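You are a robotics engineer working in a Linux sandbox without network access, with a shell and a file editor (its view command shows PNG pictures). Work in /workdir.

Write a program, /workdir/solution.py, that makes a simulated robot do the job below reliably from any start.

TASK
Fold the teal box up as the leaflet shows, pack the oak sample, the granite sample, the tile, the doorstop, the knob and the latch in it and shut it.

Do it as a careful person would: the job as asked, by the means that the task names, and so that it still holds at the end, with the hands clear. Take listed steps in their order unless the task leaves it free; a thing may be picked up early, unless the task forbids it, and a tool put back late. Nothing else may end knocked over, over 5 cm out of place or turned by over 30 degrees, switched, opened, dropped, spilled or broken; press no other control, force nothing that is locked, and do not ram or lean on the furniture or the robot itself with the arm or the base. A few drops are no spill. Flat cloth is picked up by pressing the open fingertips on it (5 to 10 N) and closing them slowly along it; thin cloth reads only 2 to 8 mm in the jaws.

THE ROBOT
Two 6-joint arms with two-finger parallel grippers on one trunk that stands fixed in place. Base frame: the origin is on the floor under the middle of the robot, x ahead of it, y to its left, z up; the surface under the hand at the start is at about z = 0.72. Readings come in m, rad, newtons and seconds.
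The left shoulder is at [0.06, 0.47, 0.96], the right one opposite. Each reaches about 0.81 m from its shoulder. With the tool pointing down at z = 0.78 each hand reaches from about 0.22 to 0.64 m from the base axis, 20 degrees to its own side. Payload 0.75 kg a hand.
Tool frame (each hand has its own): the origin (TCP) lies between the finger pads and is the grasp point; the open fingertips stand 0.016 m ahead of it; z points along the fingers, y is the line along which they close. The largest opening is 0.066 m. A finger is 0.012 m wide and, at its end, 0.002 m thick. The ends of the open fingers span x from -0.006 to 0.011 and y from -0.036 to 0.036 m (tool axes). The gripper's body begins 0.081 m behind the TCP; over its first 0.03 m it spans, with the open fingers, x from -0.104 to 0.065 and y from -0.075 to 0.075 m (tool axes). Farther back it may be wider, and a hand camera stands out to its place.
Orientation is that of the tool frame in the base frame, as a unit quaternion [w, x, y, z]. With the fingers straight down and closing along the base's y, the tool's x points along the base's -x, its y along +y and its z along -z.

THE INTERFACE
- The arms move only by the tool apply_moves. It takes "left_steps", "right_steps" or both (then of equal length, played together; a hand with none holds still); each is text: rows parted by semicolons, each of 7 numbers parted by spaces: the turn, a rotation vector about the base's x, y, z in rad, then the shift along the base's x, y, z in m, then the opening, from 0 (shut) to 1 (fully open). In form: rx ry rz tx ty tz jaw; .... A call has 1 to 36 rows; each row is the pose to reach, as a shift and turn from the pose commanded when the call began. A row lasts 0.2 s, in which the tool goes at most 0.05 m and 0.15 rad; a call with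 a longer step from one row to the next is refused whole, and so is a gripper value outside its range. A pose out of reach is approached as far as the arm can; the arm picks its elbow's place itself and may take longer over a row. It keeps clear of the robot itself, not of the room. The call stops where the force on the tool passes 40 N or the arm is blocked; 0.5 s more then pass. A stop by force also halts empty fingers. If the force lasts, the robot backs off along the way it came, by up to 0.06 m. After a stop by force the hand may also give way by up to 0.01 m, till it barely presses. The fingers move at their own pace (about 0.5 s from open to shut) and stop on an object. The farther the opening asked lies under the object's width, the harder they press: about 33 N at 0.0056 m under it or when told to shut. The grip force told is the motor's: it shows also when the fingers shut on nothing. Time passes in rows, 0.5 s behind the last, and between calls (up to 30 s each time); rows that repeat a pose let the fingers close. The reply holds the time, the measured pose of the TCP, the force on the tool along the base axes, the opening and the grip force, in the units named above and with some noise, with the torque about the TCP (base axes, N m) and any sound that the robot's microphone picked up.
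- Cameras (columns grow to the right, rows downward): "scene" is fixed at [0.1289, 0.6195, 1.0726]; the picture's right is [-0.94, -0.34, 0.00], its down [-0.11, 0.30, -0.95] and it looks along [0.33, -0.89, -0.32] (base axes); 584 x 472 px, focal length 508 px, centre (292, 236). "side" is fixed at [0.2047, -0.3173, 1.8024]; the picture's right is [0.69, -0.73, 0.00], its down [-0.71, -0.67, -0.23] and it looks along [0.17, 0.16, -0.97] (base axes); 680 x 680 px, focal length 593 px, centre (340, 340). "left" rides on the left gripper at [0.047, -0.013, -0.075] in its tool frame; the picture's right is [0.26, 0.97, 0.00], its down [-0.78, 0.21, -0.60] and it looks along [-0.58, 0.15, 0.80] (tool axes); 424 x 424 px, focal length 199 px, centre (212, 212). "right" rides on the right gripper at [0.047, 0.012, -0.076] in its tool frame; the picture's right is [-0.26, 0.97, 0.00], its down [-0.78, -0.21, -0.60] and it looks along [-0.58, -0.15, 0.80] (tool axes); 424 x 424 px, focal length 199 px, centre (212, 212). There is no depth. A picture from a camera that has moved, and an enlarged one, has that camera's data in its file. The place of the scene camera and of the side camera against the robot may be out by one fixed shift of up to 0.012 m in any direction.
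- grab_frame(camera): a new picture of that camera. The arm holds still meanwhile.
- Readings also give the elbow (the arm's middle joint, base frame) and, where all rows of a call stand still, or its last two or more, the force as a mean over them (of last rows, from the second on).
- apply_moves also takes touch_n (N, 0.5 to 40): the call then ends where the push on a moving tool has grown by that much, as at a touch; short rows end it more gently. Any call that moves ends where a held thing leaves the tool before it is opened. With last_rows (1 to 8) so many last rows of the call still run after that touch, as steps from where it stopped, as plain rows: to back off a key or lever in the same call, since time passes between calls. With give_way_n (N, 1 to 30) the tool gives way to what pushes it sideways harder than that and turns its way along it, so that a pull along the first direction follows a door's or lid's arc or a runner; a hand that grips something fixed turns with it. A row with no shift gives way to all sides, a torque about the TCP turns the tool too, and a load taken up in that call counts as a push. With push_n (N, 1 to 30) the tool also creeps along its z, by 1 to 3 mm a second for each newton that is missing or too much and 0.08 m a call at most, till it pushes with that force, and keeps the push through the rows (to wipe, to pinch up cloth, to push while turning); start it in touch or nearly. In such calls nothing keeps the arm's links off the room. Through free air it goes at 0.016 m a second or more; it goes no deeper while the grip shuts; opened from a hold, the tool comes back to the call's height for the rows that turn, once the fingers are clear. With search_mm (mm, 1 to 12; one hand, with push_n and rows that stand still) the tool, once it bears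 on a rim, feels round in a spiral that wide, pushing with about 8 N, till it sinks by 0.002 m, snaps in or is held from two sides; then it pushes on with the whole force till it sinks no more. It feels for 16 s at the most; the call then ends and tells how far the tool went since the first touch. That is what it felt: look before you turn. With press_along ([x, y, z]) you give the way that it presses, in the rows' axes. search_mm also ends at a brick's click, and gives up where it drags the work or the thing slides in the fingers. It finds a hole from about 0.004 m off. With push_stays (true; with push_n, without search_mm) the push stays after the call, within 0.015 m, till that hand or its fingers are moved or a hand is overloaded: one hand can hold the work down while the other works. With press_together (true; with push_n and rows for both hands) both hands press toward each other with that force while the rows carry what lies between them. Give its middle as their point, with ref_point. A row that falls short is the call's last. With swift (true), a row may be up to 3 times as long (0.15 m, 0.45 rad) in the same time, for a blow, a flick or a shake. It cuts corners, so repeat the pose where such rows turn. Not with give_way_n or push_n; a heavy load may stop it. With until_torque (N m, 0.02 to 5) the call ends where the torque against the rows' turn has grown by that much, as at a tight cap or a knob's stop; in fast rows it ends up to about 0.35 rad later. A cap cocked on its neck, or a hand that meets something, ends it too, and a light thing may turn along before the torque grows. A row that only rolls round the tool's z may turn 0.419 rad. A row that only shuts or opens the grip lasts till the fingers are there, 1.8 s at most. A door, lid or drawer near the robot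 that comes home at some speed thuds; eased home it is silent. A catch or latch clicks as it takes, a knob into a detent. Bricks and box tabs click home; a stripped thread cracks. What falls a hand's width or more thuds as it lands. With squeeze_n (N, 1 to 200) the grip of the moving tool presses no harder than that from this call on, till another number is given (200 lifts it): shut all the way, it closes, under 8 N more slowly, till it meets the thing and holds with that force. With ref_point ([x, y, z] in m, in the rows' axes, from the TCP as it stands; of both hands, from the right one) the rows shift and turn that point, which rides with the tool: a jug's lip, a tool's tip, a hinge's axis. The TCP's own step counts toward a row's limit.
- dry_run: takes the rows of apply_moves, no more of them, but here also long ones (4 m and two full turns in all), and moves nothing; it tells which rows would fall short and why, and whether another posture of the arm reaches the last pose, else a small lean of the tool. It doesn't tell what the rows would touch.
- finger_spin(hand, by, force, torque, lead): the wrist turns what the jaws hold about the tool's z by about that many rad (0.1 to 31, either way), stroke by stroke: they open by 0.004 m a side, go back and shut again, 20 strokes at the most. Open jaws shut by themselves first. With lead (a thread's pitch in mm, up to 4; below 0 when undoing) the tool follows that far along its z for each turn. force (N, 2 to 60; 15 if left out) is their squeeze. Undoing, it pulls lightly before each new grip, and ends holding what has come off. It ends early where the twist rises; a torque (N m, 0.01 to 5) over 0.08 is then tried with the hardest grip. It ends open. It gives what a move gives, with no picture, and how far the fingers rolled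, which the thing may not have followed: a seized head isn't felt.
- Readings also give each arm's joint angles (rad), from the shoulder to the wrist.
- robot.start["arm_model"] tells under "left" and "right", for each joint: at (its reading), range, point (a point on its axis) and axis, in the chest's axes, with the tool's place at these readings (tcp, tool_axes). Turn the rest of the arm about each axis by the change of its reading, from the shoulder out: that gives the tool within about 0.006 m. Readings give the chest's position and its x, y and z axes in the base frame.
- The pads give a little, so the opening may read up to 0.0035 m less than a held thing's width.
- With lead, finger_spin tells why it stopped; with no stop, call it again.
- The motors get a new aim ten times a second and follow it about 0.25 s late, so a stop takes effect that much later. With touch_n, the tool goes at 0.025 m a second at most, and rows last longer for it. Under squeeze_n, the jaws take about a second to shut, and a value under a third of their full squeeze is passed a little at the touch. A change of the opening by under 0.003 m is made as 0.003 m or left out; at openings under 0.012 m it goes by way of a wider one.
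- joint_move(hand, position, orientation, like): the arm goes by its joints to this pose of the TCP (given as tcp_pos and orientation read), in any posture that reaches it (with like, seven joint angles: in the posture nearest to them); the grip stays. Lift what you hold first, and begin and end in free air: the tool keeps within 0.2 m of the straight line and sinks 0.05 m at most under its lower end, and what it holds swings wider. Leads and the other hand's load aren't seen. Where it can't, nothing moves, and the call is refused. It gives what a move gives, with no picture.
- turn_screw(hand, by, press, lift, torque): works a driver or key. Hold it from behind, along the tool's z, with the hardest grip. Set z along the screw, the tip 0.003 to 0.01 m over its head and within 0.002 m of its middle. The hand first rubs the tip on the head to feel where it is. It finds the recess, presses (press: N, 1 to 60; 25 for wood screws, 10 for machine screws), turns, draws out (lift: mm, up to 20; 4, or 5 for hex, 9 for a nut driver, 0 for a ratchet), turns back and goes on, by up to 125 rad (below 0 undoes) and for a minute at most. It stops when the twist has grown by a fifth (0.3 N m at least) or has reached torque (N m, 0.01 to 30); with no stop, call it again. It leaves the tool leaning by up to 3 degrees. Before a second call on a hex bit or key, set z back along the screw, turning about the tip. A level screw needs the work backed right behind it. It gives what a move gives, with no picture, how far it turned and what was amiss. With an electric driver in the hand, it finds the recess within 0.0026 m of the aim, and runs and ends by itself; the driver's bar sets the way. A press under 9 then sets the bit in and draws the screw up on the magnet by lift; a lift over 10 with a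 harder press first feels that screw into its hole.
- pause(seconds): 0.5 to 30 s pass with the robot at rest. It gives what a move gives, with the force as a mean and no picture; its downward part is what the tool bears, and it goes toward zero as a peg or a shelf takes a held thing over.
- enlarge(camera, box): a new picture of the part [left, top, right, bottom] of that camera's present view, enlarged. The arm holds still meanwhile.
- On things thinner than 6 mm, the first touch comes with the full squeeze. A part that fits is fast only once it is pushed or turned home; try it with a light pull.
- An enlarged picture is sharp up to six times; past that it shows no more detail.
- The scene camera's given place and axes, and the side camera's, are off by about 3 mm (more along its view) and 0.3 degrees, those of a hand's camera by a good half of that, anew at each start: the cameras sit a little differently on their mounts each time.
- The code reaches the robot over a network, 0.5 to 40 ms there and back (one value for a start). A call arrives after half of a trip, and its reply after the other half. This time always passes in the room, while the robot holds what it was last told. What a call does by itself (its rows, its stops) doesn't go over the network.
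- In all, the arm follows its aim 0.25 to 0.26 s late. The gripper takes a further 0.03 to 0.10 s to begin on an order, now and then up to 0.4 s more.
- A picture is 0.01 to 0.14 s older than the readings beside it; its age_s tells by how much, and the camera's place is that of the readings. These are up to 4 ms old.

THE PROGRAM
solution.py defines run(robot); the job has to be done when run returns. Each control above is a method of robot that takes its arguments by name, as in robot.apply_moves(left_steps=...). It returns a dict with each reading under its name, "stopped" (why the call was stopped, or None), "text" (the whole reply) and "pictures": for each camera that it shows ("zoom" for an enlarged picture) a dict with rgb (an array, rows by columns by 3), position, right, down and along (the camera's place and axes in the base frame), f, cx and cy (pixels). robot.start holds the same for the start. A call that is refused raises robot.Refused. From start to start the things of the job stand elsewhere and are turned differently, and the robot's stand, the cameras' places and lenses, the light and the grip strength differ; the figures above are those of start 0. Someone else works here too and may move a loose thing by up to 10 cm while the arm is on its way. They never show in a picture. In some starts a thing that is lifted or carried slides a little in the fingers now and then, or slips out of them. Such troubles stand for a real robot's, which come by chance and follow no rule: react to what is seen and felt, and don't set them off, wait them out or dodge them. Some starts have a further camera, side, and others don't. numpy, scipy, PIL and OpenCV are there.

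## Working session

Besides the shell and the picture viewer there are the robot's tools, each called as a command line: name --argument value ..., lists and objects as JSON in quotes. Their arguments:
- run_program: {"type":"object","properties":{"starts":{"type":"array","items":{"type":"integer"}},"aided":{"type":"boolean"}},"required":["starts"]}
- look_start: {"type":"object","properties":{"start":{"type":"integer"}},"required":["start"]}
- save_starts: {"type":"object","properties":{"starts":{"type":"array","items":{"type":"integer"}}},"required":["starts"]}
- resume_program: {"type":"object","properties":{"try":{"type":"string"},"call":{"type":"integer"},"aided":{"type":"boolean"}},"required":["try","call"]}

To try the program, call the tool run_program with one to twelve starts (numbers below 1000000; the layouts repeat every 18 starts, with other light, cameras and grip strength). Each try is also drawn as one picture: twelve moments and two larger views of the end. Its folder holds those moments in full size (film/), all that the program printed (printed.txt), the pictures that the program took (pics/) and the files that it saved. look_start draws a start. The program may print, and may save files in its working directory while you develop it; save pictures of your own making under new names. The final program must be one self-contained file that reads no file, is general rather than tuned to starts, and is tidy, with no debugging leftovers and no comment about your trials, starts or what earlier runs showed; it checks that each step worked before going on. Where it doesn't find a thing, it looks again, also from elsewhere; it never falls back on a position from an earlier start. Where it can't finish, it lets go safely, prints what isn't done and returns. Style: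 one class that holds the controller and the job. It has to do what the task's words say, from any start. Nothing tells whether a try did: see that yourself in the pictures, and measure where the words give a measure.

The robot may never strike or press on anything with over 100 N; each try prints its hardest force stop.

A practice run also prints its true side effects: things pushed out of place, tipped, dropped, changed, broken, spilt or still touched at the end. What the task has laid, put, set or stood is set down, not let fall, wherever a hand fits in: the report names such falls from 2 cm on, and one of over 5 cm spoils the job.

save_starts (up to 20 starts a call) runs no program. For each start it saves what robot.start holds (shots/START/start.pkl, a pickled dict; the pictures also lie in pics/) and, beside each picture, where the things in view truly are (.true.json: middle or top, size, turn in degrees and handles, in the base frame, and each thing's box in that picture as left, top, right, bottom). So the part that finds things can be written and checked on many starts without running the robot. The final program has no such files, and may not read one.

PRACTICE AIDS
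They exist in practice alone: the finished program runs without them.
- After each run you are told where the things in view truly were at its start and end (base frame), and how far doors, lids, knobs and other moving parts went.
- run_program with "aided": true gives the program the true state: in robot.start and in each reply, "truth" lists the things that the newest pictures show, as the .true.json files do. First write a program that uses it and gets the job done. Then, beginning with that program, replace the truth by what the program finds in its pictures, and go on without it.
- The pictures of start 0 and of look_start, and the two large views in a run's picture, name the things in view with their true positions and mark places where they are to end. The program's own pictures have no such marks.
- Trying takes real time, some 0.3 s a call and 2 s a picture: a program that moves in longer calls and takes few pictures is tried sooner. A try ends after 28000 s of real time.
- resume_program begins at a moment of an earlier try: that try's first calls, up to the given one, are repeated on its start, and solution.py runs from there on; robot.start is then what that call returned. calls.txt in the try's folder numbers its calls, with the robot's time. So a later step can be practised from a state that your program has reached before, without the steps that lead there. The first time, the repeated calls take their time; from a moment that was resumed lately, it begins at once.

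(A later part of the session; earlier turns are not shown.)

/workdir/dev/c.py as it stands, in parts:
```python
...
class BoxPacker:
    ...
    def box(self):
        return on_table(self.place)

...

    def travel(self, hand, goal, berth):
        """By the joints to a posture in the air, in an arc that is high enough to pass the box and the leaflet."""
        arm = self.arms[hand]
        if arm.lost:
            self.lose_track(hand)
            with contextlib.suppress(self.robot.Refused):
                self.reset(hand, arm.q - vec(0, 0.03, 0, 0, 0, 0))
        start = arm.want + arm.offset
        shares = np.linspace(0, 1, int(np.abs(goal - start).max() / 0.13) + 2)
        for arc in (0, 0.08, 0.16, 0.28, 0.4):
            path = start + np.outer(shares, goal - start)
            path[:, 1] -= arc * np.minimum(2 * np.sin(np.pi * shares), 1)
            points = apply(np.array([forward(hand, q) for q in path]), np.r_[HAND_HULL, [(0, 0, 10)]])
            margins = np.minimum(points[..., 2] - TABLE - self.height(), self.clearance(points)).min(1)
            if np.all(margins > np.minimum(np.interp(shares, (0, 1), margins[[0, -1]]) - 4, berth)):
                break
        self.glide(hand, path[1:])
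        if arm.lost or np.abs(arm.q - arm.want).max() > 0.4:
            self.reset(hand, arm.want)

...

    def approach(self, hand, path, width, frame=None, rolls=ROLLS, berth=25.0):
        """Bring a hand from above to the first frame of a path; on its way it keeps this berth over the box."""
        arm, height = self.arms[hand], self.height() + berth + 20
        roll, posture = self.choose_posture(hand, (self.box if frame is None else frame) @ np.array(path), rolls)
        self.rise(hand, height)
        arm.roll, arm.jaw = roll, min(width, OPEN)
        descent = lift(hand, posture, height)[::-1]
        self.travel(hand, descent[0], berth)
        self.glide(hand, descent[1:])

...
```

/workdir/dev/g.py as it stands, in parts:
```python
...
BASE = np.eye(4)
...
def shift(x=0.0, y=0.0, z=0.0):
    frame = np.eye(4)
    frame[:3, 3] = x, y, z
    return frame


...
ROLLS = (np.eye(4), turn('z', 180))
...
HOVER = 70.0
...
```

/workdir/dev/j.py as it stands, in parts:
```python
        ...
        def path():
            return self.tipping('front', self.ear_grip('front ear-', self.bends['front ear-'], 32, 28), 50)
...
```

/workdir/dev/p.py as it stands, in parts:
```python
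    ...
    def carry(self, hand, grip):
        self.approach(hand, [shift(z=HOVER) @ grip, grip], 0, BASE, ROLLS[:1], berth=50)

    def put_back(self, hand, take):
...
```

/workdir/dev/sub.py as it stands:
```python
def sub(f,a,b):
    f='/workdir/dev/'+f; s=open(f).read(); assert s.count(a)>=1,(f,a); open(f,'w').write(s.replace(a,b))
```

```bash
cd /workdir/dev; cut -c1-250 ../runs/080_start82/steps.txt; ./fl 080_start82 "337 roll" "== 3[7-9]. " 120 | tail -22; ./fl 080_start82 "612 pack" "bend_wing" 140 | head -50
```

```text
337 roll_in  w2.0 >[290 -140 0] (353 err[-7 5 0]  a[0.88 0.88 0.88]) w12.1 w9.0 w8.6 w8.6 w8.2 (399 err[-6 3 1]  a[0.98 0.95]) | s- 89 fe- 90 front 90 rim 78 inner 101 s+ 89
399 lock_front  <click, click> (415 err[-7 4 0] rim 81/90 inner 98/89 a[0.98 0.98]) | rim 90 inner 89
415 start_back  w2.0 >[310 -140 0] (431 err[-7 3 1] rim 81/90 inner 98/89 a[0.99 0.99]) w8.6 (447 err[-7 3 0]  a[0.97 0.97]) | rim 87 inner 92 back 25
447 pack  door:r[-10 2] w42.5 | 
469 pack  w2.0 >[320 -80 16] (486 err[-7 4 0]  a[0.95 0.95]) tile:l[-7 6 1] w41.3 | 
506 pack  knob:l[-9 4] w29.3 | 
528 pack  gran:l[1 4 0] w41.3 | 
551 pack  oak :l[-7 3 1] w0.0 | 
563 pack  w2.7 >[320 -40 0] (581 err[-8 4 0]  a[0.96 0.96]) oak :l[-6 4 2] w42.9 | 
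601 pack  latc:l[-4 5 1] w0.0 | 
pack did not work: stopped in row 1 (left hand): the held thing left the tool; the commanded pose is now the measured one
612 pack  latc:l[-7 8 0] w19.1 <thud> (634 err[-8 6 1]  a[0.98 0.98]) things latc[-15 13 4] knob[-6 3] tile[-7 4 0] door[-6 4] gran[-5 3 1] oak [-8 3 1] | 
646 pack  latc:l[-13 9 1] w19.1 (670 err[-7 5 1]  a[0.98 0.98]) | 
670 bend_wing w+ w2.7 >[370 -80 8] (685 err[-8 5 0]  a[0.97 0.97]) w2.3 (701 err[-7 4 0]  a[0.97 0.97]) | w+ 90 tuck -7
701 bend_wing w- w2.3 (717 err[-6 6 0]  a[0.97 0.98]) | w- 90
717 bend_tuck  w2.0 (732 err[-7 5 1]  a[0.97 0.97]) | tuck 75
732 swing_lid  w2.7 >[370 -100 16] (748 err[-8 5 0]  a[0.97 0.97]) w2.7 >[370 -100 16] (764 err[-7 4 1]  a[0.98 0.98]) things knob[-5 5] tile[-7 5 2] door[-5 5] gran[-4 2 1] oak [-8 4 1] latc[-4 5 -2] (790 err[-8 5 -0] w- 102/90 w+ 102/90 tuck 52/89 
The box is folded, packed and shut.
END calls 792 t 1506 cpu 61 {'oak ': '-49 44 12', 'gran': '-49 -44 12', 'tile': '51 47 12', 'door': '55 -64 14', 'knob': '51 -14 14', 'latc': '-2 1 20'} front 89 back 90 lid 91 tuck 89 w+ 90 w- 90
757 r move w2.7 e[0 6 0] F[10 7 -4] box[7 -12 1 0] 
758 r move w2.7 e[0 5 0] F[-1 2 1] box[10 -1 -1 0] 
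759 r jaws 22 w21.5 e[1 -2 -2] F[-4 -3 1] box[10 -1 -1 0] 
760 r move w21.5 e[-1 -1 0] F[1 1 -2] box[10 -1 -1 0] 
764 survey at[373 -94 16] by[3 6 -0] err[-7.1 4.4 0.7] agree[0.98 0.98] rim 81/86 inner 98/93
place_from -0.7 -6.0 -0.4 -7.9 -1.6 0.3
775 r move w0.0 e[3 -3 1] F[-4 -3 1] box[6 -6 -1 0] lid 53
place_from -0.3 -3.9 -0.4 -7.4 0.5 0.3
777 r move w0.0 e[2 -2 1] F[-4 -3 1] box[6 -6 -1 0] lid 64
778 r move w44.9 e[1 -3 -1] F[-6 -4 1] box[6 -6 -1 0] 
779 r move w44.9 e[1 -2 -1] F[-6 -7 0] box[6 -6 -1 0] lid 66
780 r move w44.9 e[1 1 2] F[8 7 -1] box[5 -9 0 0] lid 84 tuck 91
781 r move w44.9 e[3 0 2] F[8 5 -2] box[5 -9 0 0] lid 86
782 r move w44.9 e[2 -2 -0] F[-5 -4 2] box[5 -9 0 0] lid 90
783 r move w44.9 e[2 0 -4] F[0 0 3] box[5 -9 0 0] tuck 89
784 r move w44.9 e[1 -5 -4] F[-4 -4 5] box[5 -9 0 0] 
785 r wait w45.2 e[1 -5 -3] F[-2 -3 7] box[5 -9 0 0] 
786 r move w44.9 e[-1 -2 -1] F[1 2 -3] box[5 -9 0 0] 
790 survey at[372 -96 16] by[-1 -2 0] err[-8.1 5.5 -0.1] agree[0.98 0.98] rim 81/86 inner 98/93 back 85/90 w- 102/90 
732 swing_lid  w2.7 >[370 -100 16] (748 err[-8 5 0]  a[0.97 0.97]) w2.7 >[370 -100 16] (764 err[-7 4 1]  a[0.98 0.98]) t
The box is folded, packed and shut.
END calls 792 t 1506 cpu 61 {'oak ': '-49 44 12', 'gran': '-49 -44 12', 'tile': '51 47 12', 'door': '55 -64 14', 'knob':
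== 612 pack 
616 spot latch by[-3.8 2.0 -2.0] err[-7.0 8.0 0.1]
620 l move w42.1 e[1 0 -1] F[-1 0 1] box[5 -6 -1 0] 
623 l move w42.1 e[-1 1 1] F[1 0 -3] box[5 -6 -1 0] 
624 l jaws 0 w19.1 e[2 -1 5] F[2 -2 -0] box[5 -6 -1 0] 
625 l move w19.1 e[-1 1 -1] F[2 -1 -4] box[5 -6 -1 0] 
! heard: thud
STOP stopped in row 1 (left hand): the held thing left the tool; the commanded pose is now the measured one
pack did not work: stopped in row 1 (left hand): the held thing left the tool; the commanded pose is now the measured one
628 l move w0.0 e[1 -1 12] F[-8 6 -4] box[5 -6 -1 0] 
634 survey at[324 -45 1] by[-2 -1 -0] err[-7.7 5.5 0.8] agree[0.98 0.98] rim 81/86 inner 98/93 w+ -1/1
612 pack  latc:l[-7 8 0] w19.1 <thud> (634 err[-8 6 1]  a[0.98 0.98]) things latc[-15 13 4] knob[-6 3] tile[-7 4 0] door[-6 4] gran[-5 3 1] 
== 646 pack 
649 spot latch by[1.3 -4.1 -3.3] err[-13.3 9.2 0.5]
651 l move w42.1 e[0 0 0] F[-6 4 2] box[8 -6 -1 0] 
654 l move w42.1 e[0 0 -1] F[6 -3 -4] box[8 -6 -1 0] 
655 l jaws 0 w19.1 e[-1 -1 0] F[4 -4 -0] box[8 -6 -1 0] 
656 l move w19.1 e[-1 -1 -0] F[2 -1 -4] box[8 -6 -1 0] 
662 l move w19.1 e[0 -1 -1] F[0 -1 -4] box[8 -6 -1 0] 
663 l move w19.1 e[0 0 -0] F[-2 5 6] box[8 -6 -1 0] 
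664 l jaws 28 w28.1 e[0 0 -3] F[-2 4 1] box[8 -6 -1 0] 
665 l move w28.1 e[0 1 1] F[0 0 -4] box[8 -6 -1 0]  latc(-1 3)
670 survey at[325 -46 1] by[0 0 -0] err[-7.3 5.4 0.8] agree[0.98 0.98] rim 81/86 inner 98/93 w+ -1/1
646 pack  latc:l[-13 9 1] w19.1 (670 err[-7 5 1]  a[0.98 0.98]) | 
== 670 bend_wing w+
```

```bash
cd /workdir/dev; grep -n "def lowest" -A3 g.py; python3 - <<'E'
from sub import sub
sub('c.py', '''    def travel(self, hand, goal, berth):''', '''    def travel(self, hand, goal):''')
sub('c.py', '''margins[[0, -1]]) - 4, berth)):''', '''margins[[0, -1]]) - 4, 25)):''')
sub('c.py', '''rolls=ROLLS, berth=25.0):
        """Bring a hand from above to the first frame of a path; on its way it keeps this berth over the box."""
        arm, height = self.arms[hand], self.height() + berth + 20
''', '''rolls=ROLLS, height=None):
        """Bring a hand from above to the first frame of a path."""
        arm, height = self.arms[hand], height or self.height() + 45
''')
sub('c.py', "self.travel(hand, descent[0], berth)", "self.travel(hand, descent[0])")
sub('p.py', """        self.approach(hand, [shift(z=HOVER) @ grip, grip], 0, BASE, ROLLS[:1], berth=50)
""", """        \"\"\"Carry a thing just high enough to pass the walls, however it swings.\"\"\"
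        self.approach(hand, [shift(z=HOVER) @ grip, grip], 0, BASE, ROLLS[:1], height=92)
""")
E
cat i.py | sed -n 1,125p; sed -n 283,297p g.py
```

```text
161:def lowest(hand, q):
162-    frame = forward(hand, q)
163-    return min(frame[2, 3], apply(frame, HAND_HULL)[:, 2].min()) - TABLE
164-


# ---------------------------------------------------------------- seeing the things and the leaflet
GREY, RED, YELLOW, RUDDY, WHITE, EDGY = range(6)
MAP_STEP = 1.5


def colours(view):
    """How grey, red, yellow, ruddy, white and edgy each pixel is, judged against the wood of the table."""
    logs = np.log(view.image + 8)
    wood = np.median(logs[view.shows < 0], axis=0) if (view.shows < 0).sum() > 2000 else np.log((200, 162, 120))
    red, green, blue = np.moveaxis(logs - wood, -1, 0)
    u, v = red - green, green - blue
    grey = np.clip((-1.5 * u - 2.2 * v - 0.35) / 0.3, 0, 1) * (u > -0.5)
    slope = np.linalg.norm(np.gradient(logs, axis=(0, 1)), axis=0).max(2)
    yellow = (v - 1.45 * u - 0.2) / 0.25 * (v > 0)
    filled = cv2.morphologyEx(yellow, cv2.MORPH_CLOSE, cv2.getStructuringElement(cv2.MORPH_ELLIPSE, (21, 21)))
    yellow = np.where(green > 0.1, filled, yellow)  # brass is white where it gleams
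    layers = [grey, (u - 0.75 * v - 0.15) / 0.2, yellow, (u - 0.6 * v - 0.01) / 0.06,
              grey * np.clip((green + 0.25) / 0.2, 0, 1)]
    return [(np.clip(layer, 0, 1) * (view.shows <= 0)).astype(np.float32) for layer in layers] \
        + [np.clip(slope / 0.06, 0, 1).astype(np.float32)]


def patch(layer, weight, length, width, middle=(0, 0), round_=False, margin=9.0):
    """Points that should have a colour, and points round them that should not: x, y, layer, weight."""
    points = grid_of(*(np.arange(-60, 61, 3.0),) * 2)
    beyond = np.linalg.norm(points, axis=1) - length / 2 if round_ else (np.abs(points) - (length / 2, width / 2)).max(1)
    parts = ((points[beyond < -0.5], weight), (points[(beyond > 0.5) & (beyond < margin)], -weight))
    return np.concatenate([np.c_[part + middle, np.tile((layer, share / len(part)), (len(part), 1))] for part, share in parts])


def contour(weight, outline):
    points = along_outline(outline, 3, EDGY)
    return np.c_[points, np.full(len(points), weight / len(points))]


# What each thing looks like from above, and at which height that is best seen. A good match scores about one.
LABEL = (26, 10, (11.5, -13))
LOOKS = {'tile': (14, np.r_[patch(RED, 1.2, 60, 42), patch(RED, -0.1, *LABEL, margin=4)]),
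         'granite sample': (9, patch(GREY, 1, 60, 42)),
         'doorstop': (9, patch(GREY, 1.1, 44, 44, round_=True)),
         'latch': (9, np.r_[patch(GREY, 0.9, 54, 18, (-7, 0)), patch(YELLOW, 0.35, 8, 44, (23, 0))]),
         'knob': (14, patch(YELLOW, 1.35, 32, 32, round_=True)),
         'oak sample': (18, np.r_[patch(WHITE, 0.5, *LABEL, margin=6), patch(RUDDY, 0.4, 60, 42), patch(RED, -0.8, 60, 42),
                                  contour(0.35, oblong(60, 42))])}
LIKE_ENOUGH = 0.6


def colour_map(views, low, high, height):
    """The views' colours on a level over the table; what is grey and runs out of a view is left out of it."""
    cells = np.stack(np.meshgrid(*(np.arange(a, b, MAP_STEP) for a, b in zip(low, high)), TABLE + height), -1)[:, :, 0]
    total, weights = np.zeros((6, *cells.shape[:2]), np.float32), np.full(cells.shape[:2], 1e-9, np.float32)
    for view in views:
        pixels = project(view, cells)
        layers = np.array([pick(layer, pixels) for layer in view.colours])
        known = pick(view.known, pixels)
        down = view.camera[:3, 3] - cells
        known *= (down[..., 2] / np.linalg.norm(down, axis=-1)) ** 6
        total += layers * known
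        weights += known
    return total / np.maximum(weights, 0.05)


def prepare(view, fingers):
    view.colours, view.fingers = colours(view), fingers
    other = (view.colours[GREY] + view.colours[YELLOW] > 0.5) | fingers
    other = cv2.morphologyEx(other.astype(np.uint8), cv2.MORPH_OPEN, np.ones((3, 3)))
    labels = cv2.connectedComponents(np.pad(other, 1, constant_values=1))[1][1:-1, 1:-1]
    view.known = cv2.erode((labels != 1).astype(np.float32), np.ones((5, 5)), borderValue=0)
    return view


def likeness(layers, low, look, places):
    scores = np.zeros(len(places))
    for layer in np.unique(look[:, 2]).astype(int):
        part = look[look[:, 2] == layer]
        for rows in np.array_split(np.arange(len(places)), len(places) // 4000 + 1):
            points = apply(on_table(places[rows]), part[:, :3] * (1, 1, 0))
            scores[rows] += pick(layers[layer], (points[..., :2] - low) / MAP_STEP) @ part[:, 3]
    return scores


def best_match(name, layers, low, others, table):
    """Likeness and place of what looks most like a thing, beside the others that have been found."""
    look = LOOKS[name][1]
    marks = cv2.blur(layers[int(look[0, 2])], (7, 7))[::4, ::4]
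    seeds = np.argwhere(marks > 0.45)[:, ::-1] * 4 * MAP_STEP + low
    seeds = seeds[within(table, seeds) > -15]
    for other, place in others.items():
        local = apply(inverse(on_table(place)), np.insert(seeds, 2, 0, 1))[:, :2]
        seeds = seeds[np.abs(local / KINDS[other].outline.max(0)).max(1) > 1]
    if len(seeds) == 0:
        return 0.0, vec(0, 0, 0)
    turns = [0] if KINDS[name].round else range(0, 360, 15)
    middle = look[(look[:, 2] == look[0, 2]) & (look[:, 3] > 0)][:, :2].mean(0)
    places = np.concatenate([np.c_[seeds - turn('z', yaw)[:2, :2] @ middle, [yaw] * len(seeds)] for yaw in turns])
    for step in (2.0, 0.7):
        place = places[likeness(layers, low, look, places).argmax()]
        places = place + step * grid_of(range(-4, 5), range(-4, 5), range(-8, 9, 2) if len(turns) > 1 else [0])
    scores = likeness(layers, low, look, places)
    return scores.max(), places[scores > scores.max() - 0.01].mean(0)


def find_things(views, names, table, low, high):
    """Places of those of these things that are seen within a part of the table; the best matches are taken first."""
    maps = {height: colour_map(views, low, high, height) for height in {LOOKS[name][0] for name in names}}
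    found = {}
    for _ in names:
        matches = {name: best_match(name, maps[LOOKS[name][0]], low, found, table) for name in names if name not in found}
        name = max(matches, key=lambda name: matches[name][0])
        if matches[name][0] < LIKE_ENOUGH:
            break
        found[name] = matches[name][1]
    return found


def find_leaflet(views):
    """Frame of the middle of the leaflet's foot, and how well the pictures bear it out."""
    sheet = grid_of(range(8, 130, 30), range(-195, 196, 26))
    beside = np.r_[grid_of([-10, -25], range(-195, 196, 13)), grid_of([8, 38, 68], [-245, -235, -225, 225, 235, 245])]
    points = np.r_[sheet, beside]
    points = np.c_[points, np.maximum(points[:, 0], 0) / 0.73]
    weights = np.r_[np.ones(len(sheet)), -np.ones(len(beside))] / len(sheet)
    places = grid_of(range(450, 800, 15), range(-500, 400, 25), range(-30, 31, 6))


BLOCK = kind(oblong(60, 42), 18, 42, ((-50, 44), (-50, -56), (50, 44)), ends=(90, 270))
KINDS = {'oak sample': BLOCK, 'granite sample': BLOCK, 'tile': BLOCK,
         'doorstop': kind(disc(44), 22, 44, ((52, -62),), domed=True), 'knob': kind(disc(32), 22, 32, ((52, -14),), squeeze=10),
         'latch': kind(oblong(69, 44), 20, 20, ((0, -6),), hold=-8.0)}
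LEANS = vec(0, 10, 20, 30, 40, 50, 54)
DEPTHS = vec(0, 1, 2, 3.5, 4.5, 5.5, -4)  # how far past a thing's middle the hand goes at each lean
HOVER = 70.0


def stowed(name, spots):
    """Whether a thing at these spots of the box lies in the tray, clear of where the lid's flaps come down."""
    x, y, _ = np.moveaxis(apply(on_table(spots), np.insert(KINDS[name].outline, 2, 0, 1)), -1, 0)
    return np.all((np.abs(x) < 85) & (y < 85) & (y > -105), axis=-1)
```

```bash
cd /workdir/runs; grep -h -A1 "pack did not work" 0[678]*/steps.txt | grep -v "^--" | cut -c1-130 | paste - - | sed 's/pack did not work: //; s/; the commanded.*measured one//; s/stopped in row//' | cut -c1-170; echo; grep -h " pack " 0[678]*/steps.txt | grep -o "\(latc\|oak \|gran\|tile\|door\|knob\):[lr]" | cut -c1-4 | sort | uniq -c
```

```text
the latch is not where it was	577 pack  (587 err[-7 4 0]  a[0.95 0.95]) things latc[1 4 2] oak [-5 4 2] knob[-5 4] tile[-5 3 1] door[-4 4] gran[-5 1 1] | 
the left hand met something on its way	577 pack  latc:l[5 4 0] (592 err[-7 4 0]  a[0.96 0.96]) things oak [-7 4 1] latc[-1 8 -0] knob[-5 5] door[-4 4] tile[-6 4 1] gran[
the latch lies elsewhere now	498 pack  latc:l[2 3 0] things latc[1 6 1] door[2 2] knob[0 3] oak [0 1 5] tile[0 1 3] gran[1 1 1] | 
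a pose was out of reach	549 pack  tile:l[6 9 2] (566 err[9 5 1]  a[0.97 0.97]) things tile[-2 11 11] door[11 6] knob[9 6] oak [8 5 2] latc[11 5 1] gran[8 
a pose was out of reach	578 pack  tile:l[5 9 2] (593 err[9 5 1]  a[0.98 0.98]) things tile[-2 11 10] door[12 6] knob[10 7] oak [8 5 2] latc[11 5 1] gran[8
the knob is not where it was	613 pack  w3.1 >[340 -20 0] things tile[2 0 3] door[2 1] oak [1 1 1] knob[1 0] gran[3 0 -0] latc[4 1 0] | 
 7 (right hand): the held thing left the tool	490 pack  knob:r[-3 -2] w30.9 things knob[0 0] latc[3 -4 -1] door[0 0] gran[3 -3 -0] oak [0 0 1] tile[-2 -1 1] | 
the left hand holds 0.0 mm	434 pack  tile:l[6 4 0] w0.0 (451 err[7 4 1]  a[0.98 0.98]) things knob[3 5] tile[3 4 1] gran[7 4 1] latc[9 4 0] door[4 5] oak [4 
the box is not where it was	500 pack  latc:l[5 4 0] w19.1 (525 err[8 3 1]  a[0.88 0.88 0.88]) things latc[7 1 2] gran[4 2 1] oak [4 2 3] door[4 4] knob[9 4] t
the left hand holds 0.0 mm	413 pack  tile:l[0 -6 -1] w0.0 things knob[1 -1] door[2 -4] latc[2 -9 -0] tile[0 -6 1] gran[3 -6 -0] oak [1 -2 1] | lid -4
the box is not where it was	461 pack  knob:l[0 -3] w29.6 things knob[1 -1] door[2 -3] latc[2 -9 -0] tile[-1 -6 1] gran[3 -6 -0] oak [-2 -2 -0] | 
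the left hand met something on its way	502 pack  latc:l[-5 6 -1] (518 err[-10 7 1]  a[0.95 0.95]) things oak [-7 6 4] latc[-11 2 -0] knob[-5 6] door[-3 4] tile[-9 5 7] g
the left hand met something on its way	523 pack  oak :l[-8 6 2] (539 err[-9 8 1]  a[0.99 0.99]) things latc[-11 2 -0] oak [-7 6 2] knob[-5 5] door[-4 5] tile[-8 5 5] gra
the left hand met something on its way	565 pack  w3.0 >[350 -20 0] (584 err[-8 5 0]  a[0.98 0.98]) latc:l[-11 -2 1] (597 err[-8 8 0]  a[0.99 0.99]) things latc[-5 15 1] 
the left hand met something on its way	602 pack  latc:l[-3 8 0] (616 err[-8 8 0]  a[0.98 0.98]) things oak [117 31 6] latc[-2 8 1] knob[-3 6] door[-4 7] tile[-6 5 4] gra
the left hand holds 0.0 mm	399 pack  gran:l[8 -2 -0] w0.0 (415 err[3 0 -0]  a[0.90 0.90 0.90]) things knob[7 -1] latc[9 1 0] door[6 -1] gran[7 0 1] oak [7 -2
the left hand holds 0.0 mm	513 pack  latc:l[5 3 -0] w0.0 things latc[4 5 -1] door[3 1] gran[9 7 -0] knob[3 1] tile[2 2 0] oak [2 2 0] | 
the right hand met something on its way	619 pack  oak :l[-7 4 2] oak :r[-8 4 1] (635 err[-9 4 1]  a[0.96 0.96]) things oak [-7 5 2] latc[0 4 -0] knob[-7 5] tile[-6 4 1] d
the left hand holds 45.3 mm	606 pack  gran:l[2 3 0] w45.3 (625 err[0 1 -0]  a[0.88 0.88 0.89]) things gran[2 1 1] knob[1 1] oak [0 1 1] tile[2 1 -1] door[2 -0
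the left hand holds 45.1 mm	637 pack  gran:l[1 3 1] w45.1 (651 err[0 1 -0]  a[0.89 0.89 0.90]) things gran[2 0 0] knob[1 0] oak [0 0 1] tile[2 1 -0] door[3 0]
the left hand holds 45.1 mm	663 pack  gran:l[2 2 -0] w45.1 (679 err[0 2 -0]  a[0.88 0.88 0.89]) things knob[1 0] gran[2 1 0] oak [0 0 0] tile[2 1 -0] door[3 -
 1 (left hand): the held thing left the tool	612 pack  latc:l[-7 8 0] w19.1 <thud> (634 err[-8 6 1]  a[0.98 0.98]) things latc[-15 13 4] knob[-6 3] tile[-7 4 0] door[-6 4

     26 door
     31 gran
     28 knob
     38 latc
     38 oak 
     30 tile
```

```bash
cd /workdir/dev; ./dry; ./mk dev
```

```text
(no output)
```

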